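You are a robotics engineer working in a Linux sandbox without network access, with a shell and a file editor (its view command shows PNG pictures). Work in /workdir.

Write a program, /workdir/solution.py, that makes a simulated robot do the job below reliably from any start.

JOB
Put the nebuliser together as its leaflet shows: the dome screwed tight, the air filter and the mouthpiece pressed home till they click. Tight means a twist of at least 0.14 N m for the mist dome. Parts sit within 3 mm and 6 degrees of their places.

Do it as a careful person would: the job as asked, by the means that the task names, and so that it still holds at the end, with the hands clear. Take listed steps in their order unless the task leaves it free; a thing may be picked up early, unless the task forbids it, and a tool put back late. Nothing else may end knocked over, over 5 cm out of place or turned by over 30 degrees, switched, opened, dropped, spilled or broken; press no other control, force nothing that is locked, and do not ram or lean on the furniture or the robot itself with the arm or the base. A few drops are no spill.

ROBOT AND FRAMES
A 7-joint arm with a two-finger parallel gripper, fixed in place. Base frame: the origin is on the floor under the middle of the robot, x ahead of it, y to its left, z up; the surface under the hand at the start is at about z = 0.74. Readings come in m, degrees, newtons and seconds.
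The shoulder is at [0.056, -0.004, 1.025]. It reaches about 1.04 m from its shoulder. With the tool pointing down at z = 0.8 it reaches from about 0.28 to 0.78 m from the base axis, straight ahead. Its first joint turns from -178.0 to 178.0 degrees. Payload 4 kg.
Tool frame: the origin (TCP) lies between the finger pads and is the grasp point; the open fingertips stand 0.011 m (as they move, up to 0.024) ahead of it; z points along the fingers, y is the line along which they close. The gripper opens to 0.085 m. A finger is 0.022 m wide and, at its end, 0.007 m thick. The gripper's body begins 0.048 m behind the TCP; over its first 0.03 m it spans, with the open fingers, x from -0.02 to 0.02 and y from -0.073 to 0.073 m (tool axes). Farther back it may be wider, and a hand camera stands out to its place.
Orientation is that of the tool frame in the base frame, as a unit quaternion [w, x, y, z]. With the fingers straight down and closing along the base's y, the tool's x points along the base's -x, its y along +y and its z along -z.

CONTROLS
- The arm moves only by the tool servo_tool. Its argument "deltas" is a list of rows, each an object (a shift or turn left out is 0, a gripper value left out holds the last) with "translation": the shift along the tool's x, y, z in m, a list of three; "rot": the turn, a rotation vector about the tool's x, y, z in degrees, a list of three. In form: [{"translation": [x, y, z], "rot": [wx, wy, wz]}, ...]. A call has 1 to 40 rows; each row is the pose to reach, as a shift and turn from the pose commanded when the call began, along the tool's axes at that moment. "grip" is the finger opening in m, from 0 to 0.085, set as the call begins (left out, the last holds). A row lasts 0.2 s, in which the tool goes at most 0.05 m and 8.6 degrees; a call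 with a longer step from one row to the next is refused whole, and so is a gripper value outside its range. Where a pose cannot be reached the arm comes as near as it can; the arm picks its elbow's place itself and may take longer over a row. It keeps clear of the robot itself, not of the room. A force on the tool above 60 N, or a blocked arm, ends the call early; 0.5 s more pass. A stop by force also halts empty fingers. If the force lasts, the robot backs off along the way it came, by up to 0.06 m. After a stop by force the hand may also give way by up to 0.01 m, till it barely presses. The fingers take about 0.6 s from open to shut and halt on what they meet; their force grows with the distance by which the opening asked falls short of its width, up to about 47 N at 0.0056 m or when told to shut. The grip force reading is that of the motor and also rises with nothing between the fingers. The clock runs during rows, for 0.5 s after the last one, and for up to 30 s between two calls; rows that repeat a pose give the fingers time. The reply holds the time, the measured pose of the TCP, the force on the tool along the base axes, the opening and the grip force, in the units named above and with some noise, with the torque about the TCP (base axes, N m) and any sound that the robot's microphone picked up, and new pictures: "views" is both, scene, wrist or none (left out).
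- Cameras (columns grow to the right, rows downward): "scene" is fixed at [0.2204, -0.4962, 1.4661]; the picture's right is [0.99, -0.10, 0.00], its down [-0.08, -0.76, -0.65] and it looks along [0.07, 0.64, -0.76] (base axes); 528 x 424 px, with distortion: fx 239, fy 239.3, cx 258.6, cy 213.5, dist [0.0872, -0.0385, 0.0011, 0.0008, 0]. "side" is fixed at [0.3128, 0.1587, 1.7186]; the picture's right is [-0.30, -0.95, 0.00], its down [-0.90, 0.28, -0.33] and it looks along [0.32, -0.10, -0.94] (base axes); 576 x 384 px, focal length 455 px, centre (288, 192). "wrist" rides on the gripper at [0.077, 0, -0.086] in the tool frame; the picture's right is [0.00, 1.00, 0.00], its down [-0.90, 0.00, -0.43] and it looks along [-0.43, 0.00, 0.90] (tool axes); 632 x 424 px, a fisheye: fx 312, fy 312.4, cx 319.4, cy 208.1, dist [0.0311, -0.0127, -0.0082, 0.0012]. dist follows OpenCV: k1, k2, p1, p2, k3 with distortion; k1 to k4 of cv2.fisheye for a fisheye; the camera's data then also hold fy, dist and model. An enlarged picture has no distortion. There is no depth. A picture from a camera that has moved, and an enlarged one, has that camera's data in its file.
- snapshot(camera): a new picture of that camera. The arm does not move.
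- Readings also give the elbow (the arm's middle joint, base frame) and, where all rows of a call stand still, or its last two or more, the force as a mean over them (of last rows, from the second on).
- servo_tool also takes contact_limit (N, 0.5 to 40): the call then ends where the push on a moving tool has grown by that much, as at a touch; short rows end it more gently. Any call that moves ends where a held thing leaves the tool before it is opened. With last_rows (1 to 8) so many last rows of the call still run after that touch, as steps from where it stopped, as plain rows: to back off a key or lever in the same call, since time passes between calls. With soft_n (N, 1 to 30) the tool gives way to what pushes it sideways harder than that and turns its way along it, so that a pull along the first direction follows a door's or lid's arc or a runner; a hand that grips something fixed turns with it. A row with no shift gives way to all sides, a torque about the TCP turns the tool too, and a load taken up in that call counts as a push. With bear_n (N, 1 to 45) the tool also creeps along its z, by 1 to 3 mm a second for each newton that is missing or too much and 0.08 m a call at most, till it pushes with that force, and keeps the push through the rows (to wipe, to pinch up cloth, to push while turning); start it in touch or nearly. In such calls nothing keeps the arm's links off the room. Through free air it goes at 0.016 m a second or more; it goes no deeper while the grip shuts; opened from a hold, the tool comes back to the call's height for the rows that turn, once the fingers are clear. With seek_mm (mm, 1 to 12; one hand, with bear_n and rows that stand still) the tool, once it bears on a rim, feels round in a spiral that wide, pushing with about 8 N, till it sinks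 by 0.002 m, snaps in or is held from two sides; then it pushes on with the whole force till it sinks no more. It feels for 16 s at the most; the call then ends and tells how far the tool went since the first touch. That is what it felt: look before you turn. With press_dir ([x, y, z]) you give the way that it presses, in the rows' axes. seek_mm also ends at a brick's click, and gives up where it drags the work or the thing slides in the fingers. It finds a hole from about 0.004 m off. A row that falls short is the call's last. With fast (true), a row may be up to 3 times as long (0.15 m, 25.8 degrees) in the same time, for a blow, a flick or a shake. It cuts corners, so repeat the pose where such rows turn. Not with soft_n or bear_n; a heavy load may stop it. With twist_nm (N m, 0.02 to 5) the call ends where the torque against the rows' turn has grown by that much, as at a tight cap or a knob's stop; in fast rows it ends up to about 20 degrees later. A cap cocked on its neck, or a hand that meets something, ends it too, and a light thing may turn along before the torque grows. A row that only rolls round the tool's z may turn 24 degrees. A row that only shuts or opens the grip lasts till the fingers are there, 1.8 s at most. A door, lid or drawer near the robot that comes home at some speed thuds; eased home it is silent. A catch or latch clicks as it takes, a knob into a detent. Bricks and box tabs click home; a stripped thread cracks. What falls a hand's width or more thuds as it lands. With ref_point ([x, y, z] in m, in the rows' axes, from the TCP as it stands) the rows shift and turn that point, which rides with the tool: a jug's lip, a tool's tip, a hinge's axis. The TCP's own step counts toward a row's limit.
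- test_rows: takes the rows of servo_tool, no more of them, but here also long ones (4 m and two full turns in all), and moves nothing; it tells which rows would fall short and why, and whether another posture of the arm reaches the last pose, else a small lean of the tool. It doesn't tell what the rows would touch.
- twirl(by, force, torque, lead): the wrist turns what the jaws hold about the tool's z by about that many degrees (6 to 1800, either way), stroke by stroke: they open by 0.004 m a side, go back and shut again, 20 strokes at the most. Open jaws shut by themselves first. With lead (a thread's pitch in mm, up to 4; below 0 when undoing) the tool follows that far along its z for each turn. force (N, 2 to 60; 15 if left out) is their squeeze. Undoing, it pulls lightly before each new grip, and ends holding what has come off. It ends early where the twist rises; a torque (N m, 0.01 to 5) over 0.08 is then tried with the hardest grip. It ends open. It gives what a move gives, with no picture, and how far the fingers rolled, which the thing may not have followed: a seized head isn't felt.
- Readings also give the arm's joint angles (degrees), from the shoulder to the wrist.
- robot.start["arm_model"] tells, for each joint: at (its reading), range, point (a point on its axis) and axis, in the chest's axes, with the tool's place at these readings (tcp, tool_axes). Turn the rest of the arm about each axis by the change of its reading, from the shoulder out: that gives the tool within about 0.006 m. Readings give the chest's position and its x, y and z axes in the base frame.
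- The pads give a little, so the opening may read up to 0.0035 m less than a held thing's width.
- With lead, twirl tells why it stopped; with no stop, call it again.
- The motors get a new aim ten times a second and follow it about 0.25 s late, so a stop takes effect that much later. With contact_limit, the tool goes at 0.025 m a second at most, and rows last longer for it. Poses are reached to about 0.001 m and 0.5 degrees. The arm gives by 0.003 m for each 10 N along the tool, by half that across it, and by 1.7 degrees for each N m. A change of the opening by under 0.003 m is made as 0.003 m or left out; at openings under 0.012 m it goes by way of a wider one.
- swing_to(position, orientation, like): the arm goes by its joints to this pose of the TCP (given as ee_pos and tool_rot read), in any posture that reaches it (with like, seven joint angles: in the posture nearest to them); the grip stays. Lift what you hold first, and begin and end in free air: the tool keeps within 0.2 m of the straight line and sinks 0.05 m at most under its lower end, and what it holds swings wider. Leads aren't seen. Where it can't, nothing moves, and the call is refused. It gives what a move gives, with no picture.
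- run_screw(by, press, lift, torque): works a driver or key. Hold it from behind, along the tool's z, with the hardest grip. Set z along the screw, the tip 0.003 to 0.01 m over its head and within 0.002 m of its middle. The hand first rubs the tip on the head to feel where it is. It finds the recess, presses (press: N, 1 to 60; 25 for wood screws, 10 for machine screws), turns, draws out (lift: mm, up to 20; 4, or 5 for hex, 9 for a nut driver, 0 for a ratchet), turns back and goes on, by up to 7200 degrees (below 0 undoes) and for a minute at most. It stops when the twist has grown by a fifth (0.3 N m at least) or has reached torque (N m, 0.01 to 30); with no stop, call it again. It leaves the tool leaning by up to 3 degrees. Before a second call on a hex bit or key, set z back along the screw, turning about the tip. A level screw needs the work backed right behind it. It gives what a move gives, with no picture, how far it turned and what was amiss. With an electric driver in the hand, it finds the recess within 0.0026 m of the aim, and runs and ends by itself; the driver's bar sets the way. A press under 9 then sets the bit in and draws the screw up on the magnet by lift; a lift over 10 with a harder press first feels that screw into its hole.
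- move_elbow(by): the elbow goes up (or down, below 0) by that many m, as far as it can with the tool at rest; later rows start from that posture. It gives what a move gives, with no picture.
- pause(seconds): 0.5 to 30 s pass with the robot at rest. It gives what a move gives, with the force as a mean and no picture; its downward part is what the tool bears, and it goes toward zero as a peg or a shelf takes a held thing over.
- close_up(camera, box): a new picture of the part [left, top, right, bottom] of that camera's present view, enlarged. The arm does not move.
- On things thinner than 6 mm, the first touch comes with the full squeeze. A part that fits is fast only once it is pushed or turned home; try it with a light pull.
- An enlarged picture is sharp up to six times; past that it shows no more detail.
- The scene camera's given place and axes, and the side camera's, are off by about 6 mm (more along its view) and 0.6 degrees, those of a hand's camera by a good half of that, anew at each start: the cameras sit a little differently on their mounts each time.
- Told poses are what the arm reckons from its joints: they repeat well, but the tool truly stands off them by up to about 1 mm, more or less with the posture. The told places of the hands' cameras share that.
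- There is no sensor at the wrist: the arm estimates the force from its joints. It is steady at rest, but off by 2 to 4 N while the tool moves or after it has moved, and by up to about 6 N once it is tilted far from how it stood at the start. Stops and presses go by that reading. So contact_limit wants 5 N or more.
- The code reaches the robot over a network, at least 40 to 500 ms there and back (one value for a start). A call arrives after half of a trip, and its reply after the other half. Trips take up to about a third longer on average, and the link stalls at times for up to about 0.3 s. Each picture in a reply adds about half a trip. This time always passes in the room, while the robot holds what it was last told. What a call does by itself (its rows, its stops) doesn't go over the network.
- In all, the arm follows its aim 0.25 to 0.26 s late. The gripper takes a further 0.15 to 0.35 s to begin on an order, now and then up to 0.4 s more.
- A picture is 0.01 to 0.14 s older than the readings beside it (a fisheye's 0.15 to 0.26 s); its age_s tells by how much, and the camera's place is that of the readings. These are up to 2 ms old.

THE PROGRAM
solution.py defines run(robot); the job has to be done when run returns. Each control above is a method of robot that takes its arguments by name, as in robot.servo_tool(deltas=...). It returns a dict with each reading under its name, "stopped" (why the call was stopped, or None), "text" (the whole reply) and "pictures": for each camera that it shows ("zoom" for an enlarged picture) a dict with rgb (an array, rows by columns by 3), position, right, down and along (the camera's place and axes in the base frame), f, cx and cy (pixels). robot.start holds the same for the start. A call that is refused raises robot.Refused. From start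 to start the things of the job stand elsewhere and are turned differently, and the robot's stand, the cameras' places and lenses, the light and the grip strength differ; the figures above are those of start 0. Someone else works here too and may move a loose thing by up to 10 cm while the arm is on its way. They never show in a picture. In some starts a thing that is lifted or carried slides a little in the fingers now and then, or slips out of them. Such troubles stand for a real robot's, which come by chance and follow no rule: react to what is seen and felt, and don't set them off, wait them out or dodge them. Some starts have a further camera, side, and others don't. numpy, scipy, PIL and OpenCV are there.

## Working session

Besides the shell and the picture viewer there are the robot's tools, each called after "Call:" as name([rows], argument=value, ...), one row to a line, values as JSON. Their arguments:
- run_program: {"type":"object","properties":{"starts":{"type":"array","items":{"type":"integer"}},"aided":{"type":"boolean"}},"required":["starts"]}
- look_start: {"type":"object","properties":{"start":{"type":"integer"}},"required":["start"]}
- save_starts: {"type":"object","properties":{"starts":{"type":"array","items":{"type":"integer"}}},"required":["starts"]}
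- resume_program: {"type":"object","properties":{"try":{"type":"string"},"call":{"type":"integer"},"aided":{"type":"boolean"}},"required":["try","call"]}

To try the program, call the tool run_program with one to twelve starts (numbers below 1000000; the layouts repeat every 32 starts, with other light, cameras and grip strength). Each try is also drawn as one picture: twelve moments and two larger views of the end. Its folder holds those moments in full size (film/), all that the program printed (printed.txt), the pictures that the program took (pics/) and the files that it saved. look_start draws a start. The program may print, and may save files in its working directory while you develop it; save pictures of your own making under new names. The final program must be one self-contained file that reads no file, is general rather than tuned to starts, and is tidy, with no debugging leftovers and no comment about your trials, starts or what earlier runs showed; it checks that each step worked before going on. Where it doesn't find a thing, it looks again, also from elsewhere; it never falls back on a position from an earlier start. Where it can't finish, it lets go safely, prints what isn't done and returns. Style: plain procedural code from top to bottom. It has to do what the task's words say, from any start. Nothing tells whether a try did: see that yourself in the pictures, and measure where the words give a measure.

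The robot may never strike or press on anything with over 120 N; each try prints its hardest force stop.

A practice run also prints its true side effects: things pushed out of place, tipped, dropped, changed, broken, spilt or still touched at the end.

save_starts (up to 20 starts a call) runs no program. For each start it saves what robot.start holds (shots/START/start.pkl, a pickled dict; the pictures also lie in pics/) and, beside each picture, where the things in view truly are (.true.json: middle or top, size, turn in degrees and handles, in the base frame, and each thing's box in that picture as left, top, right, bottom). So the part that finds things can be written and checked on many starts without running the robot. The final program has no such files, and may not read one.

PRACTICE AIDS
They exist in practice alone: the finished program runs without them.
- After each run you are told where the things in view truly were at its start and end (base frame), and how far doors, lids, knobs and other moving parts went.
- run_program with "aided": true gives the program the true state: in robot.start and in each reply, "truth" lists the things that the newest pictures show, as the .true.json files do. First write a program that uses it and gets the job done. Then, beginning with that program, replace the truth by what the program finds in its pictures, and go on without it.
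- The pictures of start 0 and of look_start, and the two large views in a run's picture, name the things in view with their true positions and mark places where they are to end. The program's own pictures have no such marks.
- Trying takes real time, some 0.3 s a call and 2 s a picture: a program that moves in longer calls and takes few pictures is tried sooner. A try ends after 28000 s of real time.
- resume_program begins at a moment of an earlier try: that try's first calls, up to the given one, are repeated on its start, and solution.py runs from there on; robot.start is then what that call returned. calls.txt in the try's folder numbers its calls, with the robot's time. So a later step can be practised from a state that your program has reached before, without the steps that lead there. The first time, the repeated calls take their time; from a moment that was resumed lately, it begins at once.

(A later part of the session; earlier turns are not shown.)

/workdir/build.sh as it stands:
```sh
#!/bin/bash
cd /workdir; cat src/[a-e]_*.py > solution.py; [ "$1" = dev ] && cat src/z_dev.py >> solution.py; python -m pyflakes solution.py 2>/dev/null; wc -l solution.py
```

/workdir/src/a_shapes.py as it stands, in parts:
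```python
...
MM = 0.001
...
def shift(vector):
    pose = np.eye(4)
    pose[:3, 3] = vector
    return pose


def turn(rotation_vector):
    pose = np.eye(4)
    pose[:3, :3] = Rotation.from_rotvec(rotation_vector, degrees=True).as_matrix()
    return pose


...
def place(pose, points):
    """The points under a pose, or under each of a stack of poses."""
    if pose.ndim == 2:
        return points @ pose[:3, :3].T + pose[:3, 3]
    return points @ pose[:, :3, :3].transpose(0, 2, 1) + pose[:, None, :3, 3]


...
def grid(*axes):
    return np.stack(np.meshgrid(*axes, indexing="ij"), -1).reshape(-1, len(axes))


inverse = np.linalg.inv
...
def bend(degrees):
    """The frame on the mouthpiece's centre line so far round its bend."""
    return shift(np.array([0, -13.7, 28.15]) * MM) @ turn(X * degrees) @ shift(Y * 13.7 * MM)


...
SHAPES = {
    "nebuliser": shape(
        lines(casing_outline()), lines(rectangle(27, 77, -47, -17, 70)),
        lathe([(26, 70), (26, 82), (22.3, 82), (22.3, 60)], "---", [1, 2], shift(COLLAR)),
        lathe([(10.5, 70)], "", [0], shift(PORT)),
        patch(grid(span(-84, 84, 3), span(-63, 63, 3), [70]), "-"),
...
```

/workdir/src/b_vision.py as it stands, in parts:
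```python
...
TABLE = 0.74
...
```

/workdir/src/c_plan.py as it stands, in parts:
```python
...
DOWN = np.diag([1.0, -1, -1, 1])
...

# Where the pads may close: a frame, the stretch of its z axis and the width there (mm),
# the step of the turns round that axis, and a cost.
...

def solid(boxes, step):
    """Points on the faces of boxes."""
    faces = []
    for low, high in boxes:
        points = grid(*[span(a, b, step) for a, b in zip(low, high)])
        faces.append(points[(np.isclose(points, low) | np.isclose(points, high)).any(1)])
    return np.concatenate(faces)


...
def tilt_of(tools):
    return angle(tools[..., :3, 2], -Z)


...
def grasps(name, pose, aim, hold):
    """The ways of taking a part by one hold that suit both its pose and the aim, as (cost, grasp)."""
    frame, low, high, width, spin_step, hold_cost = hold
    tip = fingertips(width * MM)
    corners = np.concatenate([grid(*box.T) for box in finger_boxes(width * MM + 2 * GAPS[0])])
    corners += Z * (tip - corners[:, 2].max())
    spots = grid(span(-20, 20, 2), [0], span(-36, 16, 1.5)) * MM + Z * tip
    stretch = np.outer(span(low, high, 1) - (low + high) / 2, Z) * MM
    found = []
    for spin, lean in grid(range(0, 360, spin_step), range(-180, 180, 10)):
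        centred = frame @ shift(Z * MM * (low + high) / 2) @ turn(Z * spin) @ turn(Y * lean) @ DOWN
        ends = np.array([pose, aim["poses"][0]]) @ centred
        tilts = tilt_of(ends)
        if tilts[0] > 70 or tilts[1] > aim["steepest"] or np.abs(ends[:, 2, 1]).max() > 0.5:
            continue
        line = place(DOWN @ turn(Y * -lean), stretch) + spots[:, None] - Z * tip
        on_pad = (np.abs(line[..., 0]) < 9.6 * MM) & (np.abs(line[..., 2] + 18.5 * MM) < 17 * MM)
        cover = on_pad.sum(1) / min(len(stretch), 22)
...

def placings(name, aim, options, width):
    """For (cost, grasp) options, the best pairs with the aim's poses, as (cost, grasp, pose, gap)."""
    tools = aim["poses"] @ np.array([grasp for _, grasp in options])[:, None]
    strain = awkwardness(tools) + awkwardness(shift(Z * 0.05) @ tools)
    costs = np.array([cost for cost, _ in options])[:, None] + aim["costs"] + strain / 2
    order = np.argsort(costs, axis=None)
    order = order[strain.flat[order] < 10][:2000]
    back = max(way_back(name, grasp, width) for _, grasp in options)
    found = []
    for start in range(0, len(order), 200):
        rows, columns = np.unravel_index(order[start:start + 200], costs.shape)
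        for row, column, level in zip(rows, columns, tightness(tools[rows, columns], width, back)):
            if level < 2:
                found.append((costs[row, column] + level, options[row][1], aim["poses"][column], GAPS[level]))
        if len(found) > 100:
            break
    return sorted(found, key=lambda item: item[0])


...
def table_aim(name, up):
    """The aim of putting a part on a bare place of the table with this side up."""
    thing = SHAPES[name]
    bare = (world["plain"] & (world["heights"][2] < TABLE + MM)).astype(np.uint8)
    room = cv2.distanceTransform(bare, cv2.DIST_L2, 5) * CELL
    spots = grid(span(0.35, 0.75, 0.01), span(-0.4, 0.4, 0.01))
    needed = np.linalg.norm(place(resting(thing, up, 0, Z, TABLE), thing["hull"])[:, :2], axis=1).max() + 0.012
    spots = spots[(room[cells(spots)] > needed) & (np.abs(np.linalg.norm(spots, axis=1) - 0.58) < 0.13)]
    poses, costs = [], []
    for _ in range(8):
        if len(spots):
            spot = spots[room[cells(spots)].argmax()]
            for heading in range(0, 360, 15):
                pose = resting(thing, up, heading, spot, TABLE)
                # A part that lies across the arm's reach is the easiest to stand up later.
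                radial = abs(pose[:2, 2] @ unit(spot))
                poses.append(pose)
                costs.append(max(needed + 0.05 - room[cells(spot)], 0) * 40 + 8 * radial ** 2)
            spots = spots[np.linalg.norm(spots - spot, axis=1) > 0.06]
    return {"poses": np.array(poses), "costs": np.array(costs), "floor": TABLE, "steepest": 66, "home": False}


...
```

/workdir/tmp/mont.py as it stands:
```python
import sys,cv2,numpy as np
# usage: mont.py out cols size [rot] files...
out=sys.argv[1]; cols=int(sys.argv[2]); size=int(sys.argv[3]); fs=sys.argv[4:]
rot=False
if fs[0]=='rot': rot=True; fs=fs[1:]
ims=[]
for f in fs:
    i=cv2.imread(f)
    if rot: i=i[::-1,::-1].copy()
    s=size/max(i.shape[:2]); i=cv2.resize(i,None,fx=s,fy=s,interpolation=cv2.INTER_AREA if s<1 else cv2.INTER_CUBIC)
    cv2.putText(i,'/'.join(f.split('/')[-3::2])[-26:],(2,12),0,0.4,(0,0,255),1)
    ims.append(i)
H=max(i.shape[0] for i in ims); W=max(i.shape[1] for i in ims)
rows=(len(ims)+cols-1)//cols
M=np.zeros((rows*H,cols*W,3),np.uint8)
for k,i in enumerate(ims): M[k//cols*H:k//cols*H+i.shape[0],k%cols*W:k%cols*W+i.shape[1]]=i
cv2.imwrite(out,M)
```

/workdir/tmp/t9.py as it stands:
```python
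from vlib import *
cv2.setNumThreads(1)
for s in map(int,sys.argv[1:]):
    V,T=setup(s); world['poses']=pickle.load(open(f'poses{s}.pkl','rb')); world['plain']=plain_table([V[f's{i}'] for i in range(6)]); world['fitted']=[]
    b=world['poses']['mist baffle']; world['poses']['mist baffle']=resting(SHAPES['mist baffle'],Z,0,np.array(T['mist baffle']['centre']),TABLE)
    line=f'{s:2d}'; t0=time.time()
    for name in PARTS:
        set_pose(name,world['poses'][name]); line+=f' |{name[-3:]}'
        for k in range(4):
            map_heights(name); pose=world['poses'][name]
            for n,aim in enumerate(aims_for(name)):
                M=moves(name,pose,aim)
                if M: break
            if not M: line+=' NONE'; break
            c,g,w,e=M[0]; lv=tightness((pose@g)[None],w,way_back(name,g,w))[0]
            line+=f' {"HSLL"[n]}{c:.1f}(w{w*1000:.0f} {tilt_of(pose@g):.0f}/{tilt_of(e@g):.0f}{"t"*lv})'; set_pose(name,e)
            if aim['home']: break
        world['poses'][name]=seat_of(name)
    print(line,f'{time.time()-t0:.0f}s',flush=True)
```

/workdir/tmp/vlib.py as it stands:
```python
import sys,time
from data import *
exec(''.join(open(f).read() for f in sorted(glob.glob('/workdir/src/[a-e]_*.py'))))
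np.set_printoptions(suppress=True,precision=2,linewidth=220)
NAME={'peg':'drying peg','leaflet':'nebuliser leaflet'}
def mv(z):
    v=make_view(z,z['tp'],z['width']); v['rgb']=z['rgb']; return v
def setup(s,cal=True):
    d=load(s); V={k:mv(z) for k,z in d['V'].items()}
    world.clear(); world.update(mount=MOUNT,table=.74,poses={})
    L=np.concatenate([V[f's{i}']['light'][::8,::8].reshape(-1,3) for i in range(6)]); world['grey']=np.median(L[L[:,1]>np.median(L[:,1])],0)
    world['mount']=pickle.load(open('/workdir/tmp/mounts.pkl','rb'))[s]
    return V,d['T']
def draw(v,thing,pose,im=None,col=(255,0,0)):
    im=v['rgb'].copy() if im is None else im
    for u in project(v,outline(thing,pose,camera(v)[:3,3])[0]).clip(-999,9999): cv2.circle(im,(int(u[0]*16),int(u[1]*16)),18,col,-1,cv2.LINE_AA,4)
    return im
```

```bash
cd /workdir; python - <<'E'
s=open('src/c_plan.py').read()
old=s[s.index("# Where the pads may close"):s.index("def solid(")]
new='''
def end_to_end(degrees):
    """The hold across both ends of the mouthpiece, closing along this tangent of its bend."""
    frame = bend(degrees) @ turn(Y * 90) @ turn(Z * 90)
    hull = place(inverse(frame), SHAPES["mouthpiece"]["hull"])
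    ends = hull[[hull[:, 1].argmin(), hull[:, 1].argmax()]]
    return frame @ shift(ends.mean(0)), -5, 5, np.ptp(ends[:, 1]) / MM, 180, 4 + abs(degrees - 23.5) / 10


# Where the pads may close: a frame, the stretch of its z axis and the width there (mm),
# the step of the turns round that axis, and a cost.
HOLDS = {
    "air filter": [(np.eye(4), 14, 27, 27.2, 15, 0)],
    "medicine cup": [(np.eye(4), 28, 40, 42, 15, 0)],
    "mist baffle": [(np.eye(4), 9, 27, 12.8, 15, 0), (np.eye(4), 7, 9, 44, 15, 3)],
    "mist dome": [(np.eye(4), 0, 51, 58.6, 15, 0), (np.eye(4), 65, 81, 19.2, 15, 2)],
    "mouthpiece": [(np.eye(4), 0, 20, 25.8, 15, 0), (bend(47), 0, 24, 24.6, 15, 0.5),
                   *[end_to_end(23.5 + degrees) for degrees in (-14, -7, 0, 7, 14)]],
}


'''
s=s.replace(old,new)
old=s[s.index("    found = []\n    for spin, lean in grid"):s.index("def placings")]
new='''    turns = grid(range(0, 360, spin_step), range(-180, 180, 5))
    middle = frame @ shift(Z * MM * (low + high) / 2)
    found = []
    for spin, lean in turns:
        centred = middle @ turn(Z * spin) @ turn(Y * lean) @ DOWN
        ends = np.array([pose, aim["poses"][0]]) @ centred
        tilts = tilt_of(ends)
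        if tilts[0] > 70 or tilts[1] > aim["steepest"] or abs(ends[0, 2, 1]) > 0.5:
            continue
        line = place(DOWN @ turn(Y * -lean), stretch) + spots[:, None] - Z * tip
        on_pad = (np.abs(line[..., 0]) < 9.6 * MM) & (np.abs(line[..., 2] + 18.5 * MM) < 17 * MM)
        cover = on_pad.sum(1) / min(len(stretch), 22)
        off_centre = (line[..., 0] * on_pad).sum(1) / np.maximum(on_pad.sum(1), 1) / (8 * MM)
        costs = (hold_cost + 3 * np.maximum(1 - cover, 0) + off_centre ** 2 + ((tilts / 55) ** 2).sum()
                 + 8 * ends[0, 2, 1] ** 2 + ((spots[:, 2] - tip + 14 * MM) / (40 * MM)) ** 2)
        hull = place(inverse(centred), SHAPES[name]["hull"][::2])
        fits = (cover > 0.35) & (hull[:, 2].min() + spots[:, 2] > -44 * MM)
        for end, floor in zip(ends, (TABLE, aim["floor"])):
            fits &= place(end, corners)[:, 2].min() - spots @ end[2, :3] > floor + 2 * MM
        chosen = np.flatnonzero(fits)
        x, _, z = (hull[np.abs(hull[:, 1]) > (width / 2 + 0.4) * MM, None] + spots[chosen]).T
        struck = (np.abs(x) < 13 * MM) & (z < tip + 1.5 * MM) | (np.abs(x) < 22 * MM) & (z < tip - 38 * MM)
        chosen = chosen[~struck.any(1)]
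        chosen = chosen[np.argsort(costs[chosen])]
        _, firsts = np.unique(spots[chosen] // (4 * MM), axis=0, return_index=True)
        found += [(costs[index], centred @ shift(-spots[index])) for index in chosen[np.sort(firsts)[:5]]]
    return sorted(found, key=lambda option: option[0])[:1200]


'''
new=new.replace('''    turns = grid(range(0, 360, spin_step), range(-180, 180, 5))
''','').replace("in turns:","in grid(range(0, 360, spin_step), range(-180, 180, 5)):")
s=s.replace(old,new).replace('"steepest": 66','"steepest": 75')
open('src/c_plan.py','w').write(s)
E
cd tmp; export OMP_NUM_THREADS=1; (python t9.py $(seq 0 2 31) > o0.txt &  python t9.py $(seq 1 2 31) > o1.txt; wait); cat o0.txt o1.txt | sort -n
```

```text
 0 |ter H1.2(w27 5/5) |cup H1.7(w42 10/10) |fle H1.3(w13 15/15) |ome S2.0(w59 40/50) H1.1(w59 10/10) |ece S5.7(w25 35/67) H2.1(w25 18/18) 9s
 1 |ter H1.2(w27 5/5) |cup H1.6(w42 10/10) |fle H0.8(w13 0/0) |ome L0.9(w59 10/10) S2.0(w59 40/50) H0.1(w59 0/0) |ece L7.7(w69 3/7t) S3.4(w26 36/60) H0.5(w25 2/2) 15s
 2 |ter H1.1(w27 0/0) |cup H1.2(w42 0/0) |fle H0.8(w13 0/0) |ome S3.0(w59 38/55) H0.1(w59 0/0) |ece S5.0(w26 30/65) H1.7(w25 14/14) 9s
 3 |ter H1.2(w27 5/5) |cup H1.2(w42 0/0) |fle H1.1(w13 10/10) |ome S9.7(w59 39/65t) H0.1(w59 0/0) |ece L1.9(w26 17/14) S4.6(w26 31/65) H1.0(w25 2/2) 12s
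 4 |ter H1.3(w27 5/5) |cup H1.5(w42 0/0) |fle H0.8(w13 0/0) |ome L1.3(w59 8/10) S2.0(w59 40/50) H0.1(w59 0/0) |ece L1.1(w26 8/4) S3.6(w26 36/60) H1.4(w25 7/7) 13s
 5 |ter H1.2(w27 5/5) |cup H1.2(w42 0/0) |fle H0.8(w13 0/0) |ome L2.3(w59 15/15) S2.2(w59 40/50) H0.1(w59 0/0) |ece L1.0(w26 17/14) S3.9(w26 36/60) H0.6(w25 2/2) 15s
 6 |ter H1.2(w27 5/5) |cup H1.3(w42 0/0) |fle H1.0(w13 5/5) |ome L1.8(w59 5/5) S2.4(w59 40/50) H0.1(w59 5/5) |ece S5.2(w25 41/64) H1.0(w25 7/7) 11s
 7 |ter H1.1(w27 0/0) |cup H1.2(w42 0/0) |fle H0.8(w13 0/0) |ome S8.2(w59 36/70) H0.1(w59 5/5) |ece S4.6(w26 35/60) H0.5(w25 8/8) 8s
 8 |ter H1.1(w27 0/0) |cup H1.3(w42 0/0) |fle H0.8(w13 0/0) |ome L1.5(w59 25/25) S2.1(w59 40/50) H0.1(w59 0/0) |ece S4.5(w26 35/60) H0.6(w25 2/2) 13s
 9 |ter H1.5(w27 5/5) |cup H1.8(w42 10/10) |fle H1.3(w13 15/15) |ome S3.8(w59 34/60) H0.1(w59 0/0) |ece S7.2(w26 37/70t) H0.5(w25 3/3) 10s
10 |ter H1.1(w27 0/0) |cup H1.2(w42 0/0) |fle H0.9(w13 0/0) |ome S5.8(w19 20/70) H0.1(w59 0/0) |ece S3.9(w26 34/60) H0.8(w25 7/7) 8s
11 |ter H1.2(w27 5/5) |cup H1.2(w42 0/0) |fle H1.0(w13 0/0) |ome S2.8(w59 33/60t) H0.1(w59 5/5) |ece L1.0(w26 4/1) S3.7(w26 36/60) H0.6(w25 8/8) 9s
12 |ter H1.2(w27 5/5) |cup H1.7(w42 10/10) |fle H1.2(w13 10/10) |ome S3.1(w59 38/55) H0.1(w59 10/10) |ece S5.3(w26 28/65) H0.7(w25 13/13) 9s
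13 |ter H1.1(w27 0/0) |cup H1.2(w42 0/0) |fle H0.8(w13 0/0) |ome S2.4(w59 41/50) H0.1(w59 5/5) |ece L3.0(w26 6/1t) S4.0(w26 36/60) H1.7(w25 18/18) 9s
14 |ter H1.1(w27 0/0) |cup H1.4(w42 0/0) |fle H0.9(w13 0/0) |ome S2.7(w59 51/40) H0.1(w59 0/0) |ece S5.0(w26 35/60) H1.7(w25 14/14) 9s
15 |ter H1.5(w27 5/5) |cup H1.5(w42 0/0) |fle H1.1(w13 5/5) |ome S2.9(w59 51/40) H0.2(w59 10/10) |ece S4.4(w26 34/60) H1.9(w25 12/12) 6s
16 |ter H1.5(w27 10/10) |cup H1.2(w42 0/0) |fle H1.2(w13 15/15) |ome S2.1(w59 35/55) H0.1(w59 0/0) |ece S5.2(w25 38/64) H0.5(w25 2/2) 6s
17 |ter H1.1(w27 0/0) |cup H1.2(w42 0/0) |fle H0.8(w13 0/0) |ome L1.6(w59 20/20) S2.1(w59 40/50) H0.1(w59 0/0) |ece S5.1(w26 28/65) H0.5(w25 2/2) 11s
18 |ter H1.7(w27 10/10) |cup NONE |fle H1.1(w13 10/10) |ome S6.0(w19 21/70) H0.1(w59 5/5) |ece L2.7(w26 19/15) L1.6(w26 14/14) L1.6(w26 14/14) L1.6(w26 14/14) 15s
19 |ter H1.1(w27 0/0) |cup H1.2(w42 0/0) |fle S2.2(w13 25/25) H0.8(w13 0/0) |ome S7.7(w19 36/70) H0.1(w59 0/0) |ece L6.9(w67 3/22) S3.5(w26 36/60) H0.6(w25 2/2) 14s
20 |ter H1.5(w27 10/10) |cup H1.6(w42 10/10) |fle H1.2(w13 15/15) |ome S2.6(w59 51/40) H0.3(w59 10/10) |ece L1.3(w26 8/6) S4.5(w26 31/65) H0.9(w25 13/13) 12s
21 |ter H1.2(w27 5/5) |cup H1.2(w42 0/0) |fle H0.8(w13 0/0) |ome S1.8(w59 50/40) H0.1(w59 5/5) |ece L0.7(w26 4/1) S3.7(w26 36/60) H0.6(w25 8/8) 11s
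22 |ter H1.1(w27 0/0) |cup H1.2(w42 0/0) |fle H1.2(w13 15/15) |ome S4.3(w59 20/70) H0.1(w59 0/0) |ece L2.3(w26 9/20) L2.3(w26 14/14) S6.0(w26 34/65) H0.5(w25 3/3) 14s
23 |ter H1.2(w27 0/0) |cup H1.2(w42 0/0) |fle H1.2(w13 15/15) |ome S2.2(w59 35/55) H0.1(w59 0/0) |ece S5.2(w25 40/64) H0.6(w25 2/2) 9s
24 |ter H1.6(w27 10/10) |cup H1.6(w42 10/10) |fle H1.0(w13 0/0) |ome S2.4(w59 25/65) H0.1(w59 5/5) |ece S4.1(w26 29/65) H2.0(w25 11/11) 8s
25 |ter H1.1(w27 0/0) |cup H1.7(w42 10/10) |fle H0.8(w13 0/0) |ome L2.1(w59 9/10) S3.1(w59 42/50) H0.1(w59 5/5) |ece S5.3(w25 33/67) H0.6(w25 8/8) 12s
26 |ter H1.1(w27 0/0) |cup H1.2(w42 0/0) |fle H0.8(w13 0/0) |ome S3.1(w59 38/55) H0.1(w59 0/0) |ece L0.7(w26 3/1) S3.6(w26 36/60) H1.0(w25 3/3) 9s
27 |ter H1.1(w27 0/0) |cup H1.3(w42 0/0) |fle H0.8(w13 0/0) |ome S3.0(w59 43/50) H0.1(w59 5/5) |ece L1.4(w26 5/6) S3.5(w26 36/60) H1.4(w25 8/8) 12s
28 |ter H1.2(w27 5/5) |cup H1.5(w42 0/0) |fle H1.1(w13 10/10) |ome S4.2(w59 34/60) H0.1(w59 10/10) |ece L3.8(w26 34/20) S4.3(w26 36/60) H1.5(w25 7/7) 10s
29 |ter H1.2(w27 5/5) |cup H1.7(w42 10/10) |fle H0.9(w13 0/0) |ome S3.2(w59 35/55) H0.1(w59 0/0) |ece L1.8(w26 4/1) S3.9(w26 36/60) H0.5(w25 2/2) 13s
30 |ter H1.1(w27 0/0) |cup H1.3(w42 0/0) |fle H0.8(w13 0/0) |ome S3.2(w59 47/45) H0.1(w59 0/0) |ece L0.9(w26 6/6) S3.4(w26 36/60) H0.5(w25 2/2) 10s
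31 |ter H1.1(w27 0/0) |cup H1.2(w42 0/0) |fle H0.9(w13 0/0) |ome S4.4(w59 35/55t) H0.1(w59 0/0) |ece L1.3(w26 6/1) S3.5(w26 36/60) H0.5(w25 2/2) 12s
```

```bash
cd /workdir; ./build.sh dev
```

```text
1393 solution.py
```

Call:
run_program(starts=[2])

```text
start 2: the program crashed; ended at 86 s after 31 calls; force stops 0; side effects: none; picture: runs/020_start2/film.png
truly, at the start (base frame, m): nebuliser middle [0.535, -0.097, 0.781], turned -87.0 degrees; medicine cup middle [0.651, 0.1, 0.76], turned -170.0 degrees; mist baffle middle [0.508, 0.222, 0.754], turned 4.0 degrees; air filter middle [0.658, 0.011, 0.754], turned -152.0 degrees; mist dome middle [0.639, -0.296, 0.769], turned 48.0 degrees; mouthpiece middle [0.464, -0.361, 0.752], turned -157.0 degrees; nebuliser leaflet middle [0.832, -0.025, 0.873], turned -93.0 degrees
truly, at the end (base frame, m): nebuliser middle [0.535, -0.097, 0.781], turned -87.0 degrees; medicine cup middle [0.651, 0.1, 0.76], turned -170.0 degrees; mist baffle middle [0.508, 0.222, 0.754], turned 4.0 degrees; air filter middle [0.658, 0.011, 0.754], turned -152.0 degrees; mist dome middle [0.639, -0.296, 0.769], turned 48.0 degrees; mouthpiece middle [0.464, -0.361, 0.752], turned -157.0 degrees; drying peg middle [0.485, -0.271, 0.752], turned -124.0 degrees; nebuliser leaflet middle [0.832, -0.025, 0.873], turned -93.0 degrees
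0, 1.0] x[1.0, -0.0, -0.0]>)) 5s
  > sightings mist baffle
  < sightings ((0.9897,<[505.3 223.7 740. ] z[0.0, 0.0, 1.0] x[1.0, 0.0, -0.0]>)) 4s
  > sightings mist dome
  < sightings ((0.8439,<[ 612.9 -324.6  769.3] z[0.67, 0.75, -0.0] x[0.0, 0.0, 1.0]>),(0.4822,<[ 623.5 -312.7  769.4] z[-0.66, -0.75, -0.0] x[-0.0, -0.0, 1.0]>)) 5s
  > sightings mouthpiece
  < sightings ((0.7486,<[ 440.1 -341.6  753.4] z[0.93, -0.37, -0.03] x[-0.05, -0.06, -1.0]>),(0.5299,<[782.7 -53.2 762. ] z[-0.64, 0.75, -0.17] x[-0.12, 0.11, 0.99]>),(0.4684,<[ 685.8 -425.4  771.6] z[-0.0, 0.95, -0.33] x[-0.08, 0.32, 0.94]>)) 7s
< find_all None 33s
> inspect nebuliser
Traceback (most recent call last):
  File "solution.py", line 1393, in run
    _run(_R(robot))
    ~~~~^^^^^^^^^^^
  File "solution.py", line 1320, in run
    if locate(robot, "nebuliser"):
       ~~~~~~^^^^^^^^^^^^^^^^^^^^
  File "solution.py", line 1065, in locate
    if name in world["poses"] and inspect(robot, name, world["poses"][name]):
                                  ~~~~~~~^^^^^^^^^^^^^^^^^^^^^^^^^^^^^^^^^^^
  File "solution.py", line 1377, in inspect
    r = _inspect(robot, name, pose); pose = world["poses"].get(name, pose)
  File "solution.py", line 1347, in g
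    try: r = f(*a, **k)
             ~^^^^^^^^^
  File "solution.py", line 1031, in inspect
    found = search(views, name, spot, 0.04, floor or TABLE)
  File "solution.py", line 1372, in search
    r = _search(views, name, centre, radius, floor, thorough)
  File "solution.py", line 541, in search
    found.append((score(views, name, pose), pose))
                  ~~~~~^^^^^^^^^^^^^^^^^^^
  File "solution.py", line 529, in score
    return np.mean([agreement(view, SHAPES[name], pose) for view in views])
                    ~~~~~~~~~^^^^^^^^^^^^^^^^^^^^^^^^^^
  File "solution.py", line 1361, in agreement
    r = _agreement(view, thing, pose); who = sys._getframe(1).f_code.co_name
  File "solution.py", line 431, in agreement
    shown = in_sight(view, thing, points)
  File "solution.py", line 296, in in_sight
    if other is thing or name == "leaflet" or np.linalg.norm(pose[:3, 3] - points[0]) > 0.25:
                                                                           ~~~~~~^^^
IndexError: index 0 is out of bounds for axis 0 with size 0
```

```bash
cd /workdir; sed -i 's/np.linalg.norm(pose\[:3, 3\] - points\[0\]) > 0.25:/not (np.abs(points - pose[:3, 3]) < 0.2).all(1).any():/' src/b_vision.py; wc -l src/*; ./build.sh dev
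```

```text
  216 src/a_shapes.py
  365 src/b_vision.py
  264 src/c_plan.py
  224 src/d_arm.py
  259 src/e_job.py
   65 src/z_dev.py
 1393 total
1393 solution.py
```

Call:
run_program(starts=[2])

```text
start 2: the program ran to its end; ended at 1079 s after 489 calls; force stops 3, the hardest at 60 N; side effects: alarm blue lead a was pushed out of place; alarm blue lead b was pushed out of place; picture: runs/021_start2/film.png
truly, at the start (base frame, m): nebuliser middle [0.535, -0.097, 0.781], turned -87.0 degrees; medicine cup middle [0.651, 0.1, 0.76], turned -170.0 degrees; mist baffle middle [0.508, 0.222, 0.754], turned 4.0 degrees; air filter middle [0.658, 0.011, 0.754], turned -152.0 degrees; mist dome middle [0.639, -0.296, 0.769], turned 48.0 degrees; mouthpiece middle [0.464, -0.361, 0.752], turned -157.0 degrees; nebuliser leaflet middle [0.832, -0.025, 0.873], turned -93.0 degrees
truly, at the end (base frame, m): nebuliser middle [0.798, 0.235, 0.781], turned 117.0 degrees; medicine cup middle [0.811, 0.197, 0.816], turned -93.0 degrees; mist baffle middle [0.811, 0.197, 0.843], turned 17.0 degrees; air filter middle [0.749, 0.275, 0.81], turned 11.0 degrees; mist dome middle [0.812, 0.197, 0.852], turned -53.0 degrees; mouthpiece middle [0.464, -0.361, 0.752], turned -157.0 degrees; drying peg middle [0.471, -0.274, 0.752], turned -121.0 degrees
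 mid [810.8 197.8 850.8]
  > off_seat mist dome
  < off_seat (0.0017,-0.0009,0.0002) 0s
  > screw_dome
    > off_seat mist dome
    < off_seat (0.0017,-0.0009,0.0002) 0s
    > reach_for mist dome
      ! 460 servo_tool [0.7779, 0.209, 0.9435] F [0.2, -0.6, 0.8] w 0.0703 q [21, 71, 23, 3, -13, 98, -27] None ['out of reach, approached as far as the arm can: row 10 (row 10: joint 4 at its end (1 is at the shoulder); short by 0.011 m and 5.0 degrees)']
    < reach_for False 0s
  < screw_dome False 0s
  > inspect mist dome
    search 0.45
  < inspect True 2s
  seen mist dome 0.45 pic 88 <[810.6 198.5 809.8] z[0.0, -0.0, 1.0] x[1.0, -0.0, -0.0]> mid [810.6 198.5 850.8]
  > off_seat mist dome
  < off_seat (0.0023,-0.0009,0.0002) 0s
  > screw_dome
    > off_seat mist dome
    < off_seat (0.0023,-0.0009,0.0002) 0s
    > reach_for mist dome
      ! 469 servo_tool [0.7782, 0.2088, 0.9443] F [0.7, -0.4, 0.4] w 0.0703 q [21, 71, 34, 2, -24, 98, -26] None ['out of reach, approached as far as the arm can: row 10 (row 10: joint 4 at its end (1 is at the shoulder); short by 0.011 m and 5.0 degrees)']
    < reach_for False 0s
  < screw_dome False 0s
  > inspect mist dome
    search 0.46
  < inspect True 1s
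  seen mist dome 0.46 pic 90 <[810.2 199.1 809.9] z[0.0, -0.0, 1.0] x[1.0, -0.0, -0.0]> mid [810.2 199.1 850.9]
  > off_seat mist dome
  < off_seat (0.0029,-0.0008,0.0002) 0s
  > screw_dome
    > off_seat mist dome
    < off_seat (0.0029,-0.0008,0.0002) 0s
    > reach_for mist dome
      ! 478 servo_tool [0.7784, 0.2095, 0.9445] F [0.5, -0.1, 0.8] w 0.0703 q [22, 71, 41, 3, -30, 98, -26] None ['out of reach, approached as far as the arm can: row 10 (row 10: joint 4 at its end (1 is at the shoulder); short by 0.011 m and 5.0 degrees)']
    < reach_for False 0s
  < screw_dome False 0s
  > inspect mist dome
    search 0.45
  < inspect True 2s
  seen mist dome 0.45 pic 92 <[810.5 199.1 809.9] z[0.0, -0.0, 1.0] x[1.0, -0.0, -0.0]> mid [810.5 199.1 850.9]
  > off_seat mist dome
  < off_seat (0.0028,-0.0008,0.0002) 0s
  > screw_dome
    > off_seat mist dome
    < off_seat (0.0028,-0.0008,0.0002) 0s
    > reach_for mist dome
      ! 487 servo_tool [0.7781, 0.2094, 0.9432] F [1.4, -0.2, 0.9] w 0.0703 q [21, 71, 45, 2, -34, 98, -26] None ['out of reach, approached as far as the arm can: row 10 (row 10: joint 4 at its end (1 is at the shoulder); short by 0.011 m and 5.0 degrees)']
    < reach_for False 0s
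  < screw_dome False 0s
< fit_part False 146s
Not done: mist dome, mouthpiece
```

```bash
cd /workdir/runs/021_start2; grep -v "^ *> " printed.txt | cut -c1-260 | sed -n 10,150p
```

```text
  < sightings ((0.7495,<[ 440.1 -341.3  753.3] z[0.93, -0.37, -0.02] x[-0.05, -0.06, -1.0]>),(0.4445,<[781.5 -55.2 766.5] z[-0.62, 0.72, -0.31] x[-0.09, 0.34, 0.94]>),(0.4382,<[663.3  20.9 740. ] z[0.0, -0.0, 1.0] x[0.37, -0.93, -0.0]>)) 6s
< find_all None 28s
  search 0.91
< inspect True 2s
seen nebuliser 0.91 pic 2 <[535.1 -94.6 740. ] z[0.0, -0.0, 1.0] x[0.05, -1.0, -0.0]> mid [535.1 -94.6 781. ]
    search 0.83
  < inspect True 1s
  seen air filter 0.83 pic 4 <[657.6  13.9 740. ] z[0.0, -0.0, 1.0] x[1.0, -0.0, -0.0]> mid [657.6  13.9 754. ]
  < off_seat (0.1896,-0.0560,0.0002) 0s
  < choose_move (<[ 0.   0.  40.2] z[0.0, 0.0, -1.0] x[1.0, 0.0, 0.0]>,0.0272,0.0080) 1s
      reach_for agree 0.93 pic 5 <[657.7  13.6 740. ] z[0.0, 0.0, 1.0] x[1.0, -0.0, -0.0]>
      ! 44 servo_tool [0.6578, 0.0134, 0.7803] F [0.2, -0.2, 0.3] w 0.0428 q [15, 56, 29, 72, -29, 59, 17] None []
    < reach_for True 0s
  < pick_up True 0s
    < choose_end (<[ 564.2 -151.1  796. ] z[0.0, -0.0, 1.0] x[0.74, -0.67, -0.0]>,0.0080,True) 0s
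    < see_in_hand <[ 0.7 -0.2 41.9] z[0.01, -0.0, -1.0] x[1.0, 0.0, 0.01]> 0s
    hand agree 0.80 pic 6 moved [-1.  -0.2  1.7] [ 0.  -0.6  0. ]
    deliver agree 0.81 pic 7 <[535.5 -94.5 739.8] z[0.0, -0.0, 1.0] x[0.05, -1.0, -0.0]>
    ! 52 servo_tool [0.5648, -0.1522, 0.8381] F [-0.1, 1.5, 5.5] w 0.0264 q [7, 46, 41, 88, -34, 59, 2] None []
      ! 53 pause [0.5648, -0.1522, 0.8381] F [0.0, 1.4, 5.6] w 0.0264 q [7, 46, 41, 88, -34, 59, 2] None []
      ! 54 servo_tool [0.5649, -0.1522, 0.838] F [-1.8, 2.0, 11.2] w 0.0264 q [6, 46, 41, 88, -34, 59, 2] None []
      ! 55 servo_tool [0.565, -0.1522, 0.838] F [-3.4, 2.6, 16.6] w 0.0264 q [6, 46, 41, 88, -34, 59, 2] None []
      ! 56 servo_tool [0.5651, -0.1523, 0.8379] F [-5.0, 3.2, 21.9] w 0.0264 q [6, 46, 41, 88, -34, 58, 2] None []
      ! 57 servo_tool [0.5653, -0.1524, 0.8378] F [-5.9, 3.5, 25.3] w 0.0264 q [6, 46, 41, 88, -34, 58, 2] None []
      ! 58 servo_tool [0.5646, -0.1521, 0.8367] F [-8.4, 3.0, 31.3] w 0.0264 q [6, 46, 41, 88, -34, 58, 2] None ['heard: snap']
    < press_home True 0s
  < deliver True 0s
    search 0.34
  < inspect True 1s
  seen air filter 0.86 pic 9 <[ 565.7 -151.3  796.3] z[-0.05, -0.02, 1.0] x[0.75, -0.66, 0.02]> mid [ 565.  -151.5  810.3]
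  < off_seat (0.0010,0.0008,2.8389) 0s
< fit_part True 4s
    search 0.84
  < inspect True 2s
  seen medicine cup 0.84 pic 11 <[651.  102.6 740.5] z[0.0, 0.0, 1.0] x[1.0, 0.0, -0.0]> mid [651.  102.6 760.5]
  < off_seat (0.1931,-0.0560,0.2499) 0s
  < choose_move (<[ 0.   0.  52.2] z[0.0, 0.0, -1.0] x[1.0, 0.0, 0.0]>,0.0420,0.0080) 1s
      reach_for agree 0.94 pic 12 <[650.6 102.6 740. ] z[0.0, 0.0, 1.0] x[1.0, 0.0, -0.0]>
      ! 81 servo_tool [0.6501, 0.1029, 0.7922] F [1.0, -0.3, 1.2] w 0.058 q [25, 56, 31, 71, -29, 61, 9] None []
    < reach_for True 0s
  < pick_up True 0s
    < choose_end (<[538.4 -54.5 796. ] z[0.0, -0.0, 1.0] x[0.74, -0.67, -0.0]>,0.0080,True) 0s
    < see_in_hand <[-0.1 -0.1 53.3] z[0.0, -0.0, -1.0] x[1.0, 0.0, 0.0]> 0s
    hand agree 0.87 pic 13 moved [ 0.1 -0.1  1.2] [ 0. -0.  0.]
    deliver agree 0.90 pic 14 <[535.8 -94.5 739.7] z[0.0, -0.0, 1.0] x[0.06, -1.0, -0.0]>
    ! 89 servo_tool [0.5382, -0.0546, 0.8484] F [1.1, -0.3, 3.3] w 0.0404 q [20, 41, 44, 97, -34, 55, -6] None []
  < deliver False 1s
    search 0.05
  < inspect True 1s
  seen medicine cup 0.79 pic 16 <[538.9 -55.4 797. ] z[-0.01, 0.01, 1.0] x[0.75, -0.66, 0.02]> mid [538.7 -55.1 816.9]
  < off_seat (0.0011,0.0012,1.1518) 0s
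< fit_part True 5s
    search 0.71
  < inspect True 1s
  seen mist baffle 0.88 pic 18 <[507.2 224.4 741.1] z[-0.01, -0.01, 1.0] x[1.0, -0.0, 0.01]> mid [507.  224.2 755.2]
  < off_seat (0.2805,-0.0881,1.1130) 0s
  < choose_move (<[ 0.   0.  35.2] z[0.0, 0.0, -1.0] x[0.71, 0.71, 0.0]>,0.0128,0.0080) 1s
      reach_for agree 0.96 pic 19 <[507.2 223.5 740.2] z[0.01, -0.01, 1.0] x[1.0, 0.0, -0.01]>
      ! 111 servo_tool [0.5073, 0.2241, 0.7753] F [-0.2, -0.6, 0.5] w 0.0293 q [36, 45, 16, 95, -18, 42, 34] None []
    < reach_for True 0s
  < pick_up True 0s
    < choose_end (<[538.6 -54.4 828.8] z[0.0, -0.0, 1.0] x[0.06, -1.0, -0.0]>,0.0080,True) 0s
    < see_in_hand <[ 0.5  0.4 35.5] z[-0.01, -0.01, -1.0] x[0.71, 0.71, -0.01]> 0s
    hand agree 0.79 pic 20 moved [-0.4 -0.1  0.3] [ 0.1  0.6 -0. ]
    deliver agree 0.79 pic 21 <[536.  -94.9 739.9] z[-0.0, -0.0, 1.0] x[0.06, -1.0, -0.0]>
    ! 119 servo_tool [0.5397, -0.0555, 0.8646] F [0.6, -1.6, 1.8] w 0.0127 q [20, 40, 43, 95, -31, 58, -8] stopped in row 15: the force on the tool changed by as much as was ask []
  < deliver False 1s
    search 0.00
  < inspect True 1s
  seen mist baffle 0.77 pic 23 <[538.9 -54.8 829.8] z[-0.01, -0.01, 1.0] x[0.06, -1.0, -0.01]> mid [538.8 -55.  843.9]
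  < off_seat (0.0001,0.0008,0.5638) 0s
< fit_part True 4s
    search 0.56
  < inspect True 2s
  seen mist dome 0.56 pic 25 <[ 611.6 -323.3  768.9] z[0.68, 0.74, 0.01] x[-0.01, -0.01, 1.0]> mid [ 639.2 -293.1  769.4]
  < off_seat (0.2783,-0.0417,89.3703) 0s
  < choose_move (<[ 8.2 -2.2 21.7] z[-0.79, 0.21, -0.57] x[-0.55, 0.15, 0.82]>,0.0586,0.0080) 2s
      reach_for agree 0.71 pic 26 <[ 611.9 -323.8  768.9] z[0.67, 0.75, 0.01] x[-0.0, -0.0, 1.0]>
      ! 141 servo_tool [0.6265, -0.3012, 0.7841] F [-1.5, -1.1, -0.4] w 0.0748 q [4, 70, 40, 59, -1, 63, 58] None []
      ! 142 servo_tool [0.6246, -0.3066, 0.7773] F [0.1, -2.4, 1.3] w 0.0748 q [4, 70, 40, 58, 0, 63, 58] None []
    < reach_for True 0s
  < pick_up True 0s
    < choose_end (<[480. 100. 740.] z[-0.0, 0.0, 1.0] x[-0.26, 0.97, -0.0]>,0.0080,False) 0s
    < see_in_hand <[11.8 -3.2 25.2] z[-0.69, 0.18, -0.7] x[-0.67, 0.18, 0.72]> 0s
    hand agree 0.57 pic 27 moved [-0.9 -0.1  1.8] [-0.2  9.2 -0.2]
    < choose_end (<[480. 100. 740.] z[-0.0, 0.0, 1.0] x[-0.26, 0.97, -0.0]>,0.0080,False) 0s
    < see_in_hand <[11.7 -3.3 25. ] z[-0.69, 0.18, -0.7] x[-0.67, 0.19, 0.72]> 0s
    hand agree 0.60 pic 28 moved [ 0.1  0.  -0.1] [-0.1 -0.  -0.1]
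    ! 154 servo_tool [0.4805, 0.1123, 0.7671] F [0.1, -2.4, 0.1] w 0.058 q [75, 87, 81, 89, -41, 74, -88] stopped in row 13: the force on the tool changed by as much as was ask []
  < deliver False 1s
    search 0.89
  < inspect True 1s
  seen mist dome 0.89 pic 30 <[480.2 108.2 739.9] z[0.0, -0.0, 1.0] x[1.0, -0.0, -0.0]> mid [480.2 108.2 780.9]
  < off_seat (0.1731,-0.0713,0.1189) 0s
  < choose_move (<[ 0.   0.  39.2] z[0.0, 0.0, -1.0] x[1.0, 0.0, 0.0]>,0.0586,0.0080) 2s
      reach_for agree 0.85 pic 31 <[481.  107.5 740.1] z[0.0, -0.0, 1.0] x[1.0, -0.0, -0.0]>
      ! 171 servo_tool [0.4809, 0.1072, 0.7905] F [1.5, 0.1, 0.5] w 0.0751 q [43, 44, 44, 109, -43, 44, 25] None []
      ! 172 servo_tool [0.4812, 0.1076, 0.7794] F [2.0, -0.6, 1.2] w 0.0751 q [42, 45, 42, 109, -43, 44, 25] None []
    < reach_for True 0s
  < pick_up True 0s
    < choose_end (<[538.7 -54.8 811. ] z[-0.0, -0.0, 1.0] x[0.75, -0.67, -0.0]>,0.0080,True) 0s
    < see_in_hand <[-0.6  0.  38.4] z[-0.0, -0.01, -1.0] x[1.0, -0.0, -0.0]> 0s
    hand agree 0.74 pic 32 moved [ 0.6  0.1 -0.8] [ 0.3  0.2 -0. ]
    deliver agree 0.84 pic 33 <[536.  -94.4 739.5] z[-0.0, -0.0, 1.0] x[0.06, -1.0, -0.0]>
    ! 180 servo_tool [0.5383, -0.0544, 0.8561] F [-0.3, -1.1, 3.8] w 0.0571 q [27, 46, 58, 96, -43, 63, 2] None []
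    ! 181 servo_tool [0.5382, -0.0544, 0.8561] F [0.5, -0.9, 2.4] w 0.0571 q [27, 46, 58, 96, -43, 63, 2] stopped in row 4: the force on the tool changed by as much as was aske []
  < deliver False 1s
    search 0.06
  < inspect True 1s
  seen mist dome 0.51 pic 35 <[536.6 -56.3 817.6] z[0.04, 0.01, 1.0] x[0.74, -0.67, -0.03]> mid [538.3 -56.1 858.5]
  < off_seat (0.0029,0.0070,2.4860) 0s
    < off_seat (0.0029,0.0070,2.4860) 0s
      reach_for agree 0.70 pic 36 <[538.  -54.3 817.5] z[-0.0, -0.0, 1.0] x[0.06, -1.0, -0.0]>
      ! 196 servo_tool [0.5376, -0.0546, 0.8682] F [0.6, -0.6, 1.3] w 0.0712 q [4, 34, 17, 95, -12, 52, -24] None []
      ! 197 servo_tool [0.5385, -0.0541, 0.8583] F [0.6, -0.7, 1.1] w 0.0712 q [4, 35, 16, 96, -12, 50, -24] None []
    < reach_for True 0s
    ! 198 twirl [0.5383, -0.0551, 0.8506] F [1.2, -0.9, 0.6] w 0.0708 q [20, 41, 43, 96, -32, 56, -118] the twist at the wrist rose to the torque asked for []
clock: 447.6
ee_pos: [0.5383, -0.0551, 0.8506]
tool_rot: [-0.002, -0.233, 0.972, 0.001]
ft_force: [1.2, -0.9, 0.6]
mean force: [1.25, -0.88, 0.54]
moment: [0.17, 0.24, -0.22]
width: 0.0708
finger_force: 0.0
joint angles: [19.7, 41.0, 42.8, 96.4, -32.4, 56.1, -118.1]
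elbow: [0.325, 0.0879, 1.3398]
chest position: [0.0001, -0.0, 1.0247]
chest axes: [[1.0, 0.0, 0.0], [0.0, 1.0, 0.0], [0.0, 0.0, 1.0]]
fingers rolled: 672.0
strokes: 6
stopped: the twist at the wrist rose to the torque asked for
    ! 201 servo_tool [0.5383, -0.0551, 0.8505] F [1.2, -0.9, 0.6] w 0.0708 q [20, 41, 43, 96, -32, 56, -118] None []
    ! 204 servo_tool [0.5388, -0.0551, 0.8509] F [1.1, -2.8, 0.1] w 0.058 q [20, 41, 44, 96, -33, 56, -121] stopped in row 5: the torque grew by the amount asked; the commanded p []
clock: 456.9
ee_pos: [0.5388, -0.0551, 0.8509]
tool_rot: [-0.002, -0.204, 0.979, -0.001]
ft_force: [1.1, -2.8, 0.1]
moment: [0.08, 0.18, -0.11]
width: 0.058
finger_force: 43.1
```

View /workdir/runs/021_start2/film.png

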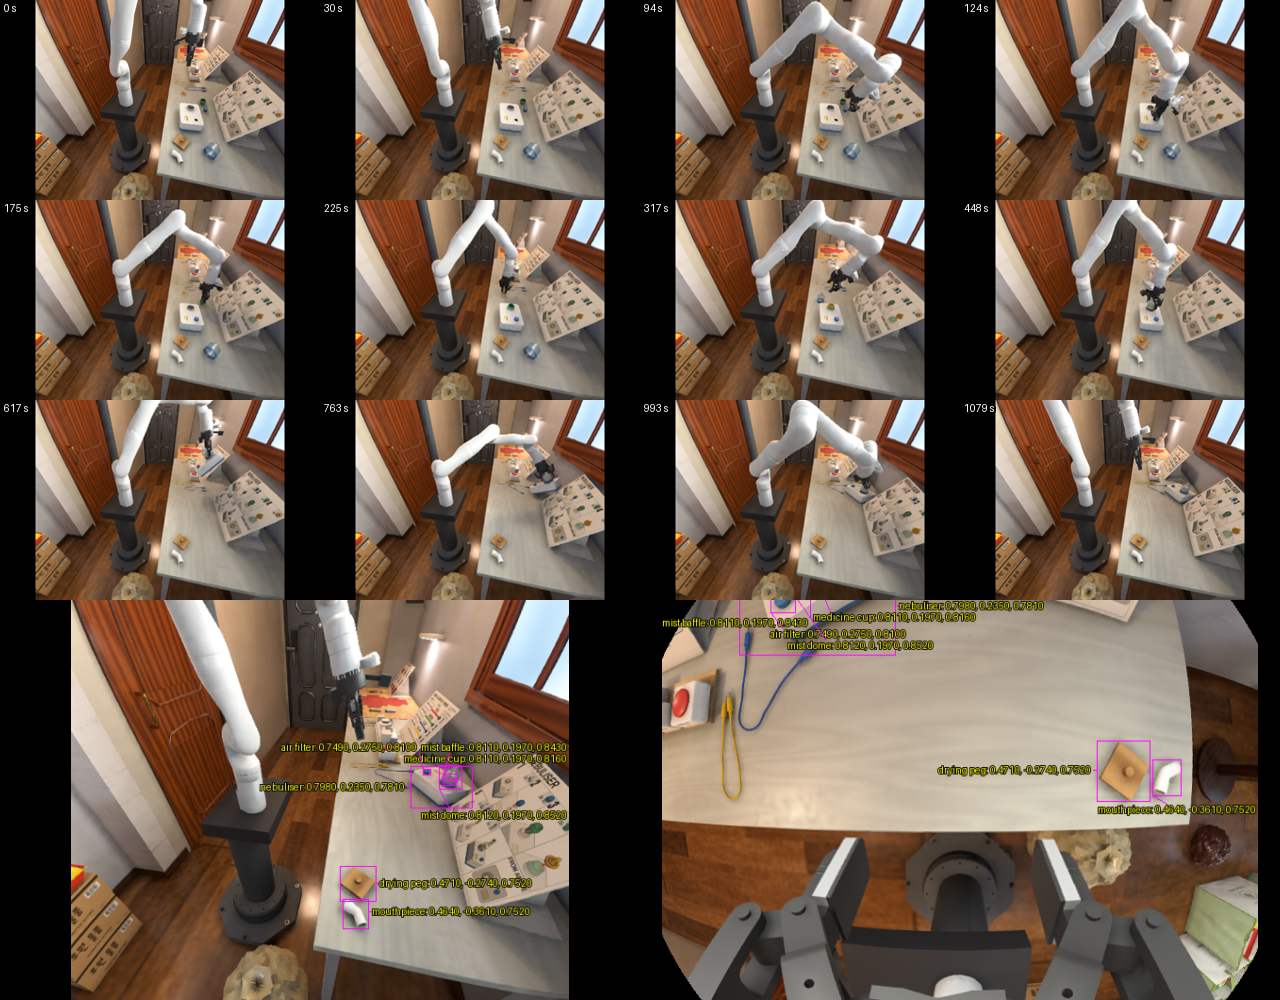

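```bash
cd /workdir/runs/021_start2; grep -v "^ *> " printed.txt | cut -c1-220 | sed -n 150,185p; python ../../tmp/mont.py /workdir/tmp/m.png 4 480 d006* d013* d020* d027* d032* d034* d035* d037* d038* d008* d015* d024*
```

```text
finger_force: 43.1
joint angles: [20.5, 41.2, 43.8, 96.5, -33.0, 56.1, -121.2]
elbow: [0.325, 0.091, 1.339]
joints allow a turn about the tool's z of: [80.0, -360.0]
chest position: [0.0001, -0.0, 1.0247]
chest axes: [[1.0, 0.0, 0.0], [0.0, 1.0, 0.0], [0.0, 0.0, 1.0]]
stopped in row 5: the torque grew by the amount asked; the commanded pose is now the measured one
  < screw_dome True 0s
    search 0.57
  < inspect True 2s
  seen mist dome 0.57 pic 38 <[537.6 -57.3 810. ] z[0.0, -0.0, 1.0] x[1.0, -0.0, -0.0]> mid [537.6 -57.3 851. ]
  < off_seat (0.0032,-0.0006,0.1802) 0s
  < choose_move (<[-0.4 -0.7 39.3] z[-0.04, -0.08, -1.0] x[0.5, 0.86, -0.09]>,0.0586,0.0080) 3s
      reach_for agree 0.66 pic 39 <[537.3 -56.3 810.1] z[0.0, -0.0, 1.0] x[1.0, -0.0, -0.0]>
      ! 221 servo_tool [0.5372, -0.0558, 0.8597] F [0.5, -0.5, 1.4] w 0.0748 q [-12, 37, -13, 93, 15, 55, 52] None []
      ! 222 servo_tool [0.5371, -0.0567, 0.8506] F [1.8, -0.1, 0.1] w 0.0748 q [-12, 38, -13, 93, 15, 53, 53] None []
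    < reach_for True 0s
    ! 225 servo_tool [0.5375, -0.0561, 0.8649] F [0.7, 0.8, -11.2] w 0.0576 q [-13, 36, -14, 92, 14, 55, 54] None []
  < pick_up True 0s
    < choose_end (<[538.7 -54.4 810.6] z[-0.0, -0.0, 1.0] x[-0.2, -0.98, -0.0]>,0.0080,True) 0s
    ! 227 servo_tool [0.5375, -0.055, 0.9186] F [0.0, -0.7, -14.7] w 0.0569 q [-6, 32, 2, 87, -2, 64, -5] None []
    ! 228 servo_tool [0.539, -0.0541, 0.918] F [1.0, 0.3, -13.0] w 0.0569 q [-3, 33, 9, 86, -8, 66, -28] None []
    < see_in_hand <[ 2.1  3.8 39.6] z[-0.25, -0.45, -0.86] x[0.43, 0.74, -0.51]> 0s
    hand agree 0.79 pic 40 moved [-5.1  0.1  2.8] [ 0.4 25.7 -0.2]
    < choose_end (<[480. 100. 740.] z[0.0, -0.0, 1.0] x[0.26, -0.97, -0.0]>,0.0080,False) 0s
    ! 231 servo_tool [0.496, 0.091, 0.8331] F [4.3, -15.7, 46.5] w 0.0583 q [4, 52, -2, 74, -9, 82, -18] None []
    < see_in_hand <[ 3.4  6.2 28.6] z[-0.31, -0.55, -0.78] x[0.39, 0.67, -0.63]> 0s
    hand agree 0.65 pic 41 moved [-8.9  0.1 -6.2] [-0.1  8.4  0.1]
    < choose_end (<[480. 100. 740.] z[0.0, 0.0, 1.0] x[0.5, 0.87, -0.0]>,0.0080,False) 0s
    ! 234 servo_tool [0.4972, 0.0916, 0.834] F [-0.9, 0.0, -8.2] w 0.058 q [6, 50, -3, 76, -4, 79, -11] stopped in row 6: the force on the tool passed its limit at 60 N (the  []
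    < see_in_hand <[-0.5 -0.9 21.7] z[-0.22, -0.38, -0.9] x[0.45, 0.78, -0.44]> 0s
    hand agree 0.90 pic 42 moved [  5.8  -0.2 -12.7] [ -0.3 -13.3   0.2]
    < choose_end None 0s
    ! 236 servo_tool [0.5352, -0.0579, 0.8991] F [-0.6, 0.1, -12.7] w 0.0576 q [1, 41, -9, 80, 27, 77, 41] None []
    < see_in_hand <[-0.7 -1.1 22.3] z[-0.22, -0.38, -0.9] x[0.45, 0.78, -0.44]> 0s
    hand agree 0.83 pic 43 moved [0.4 0.1 0.5] [-0.1  0.4  0. ]
```

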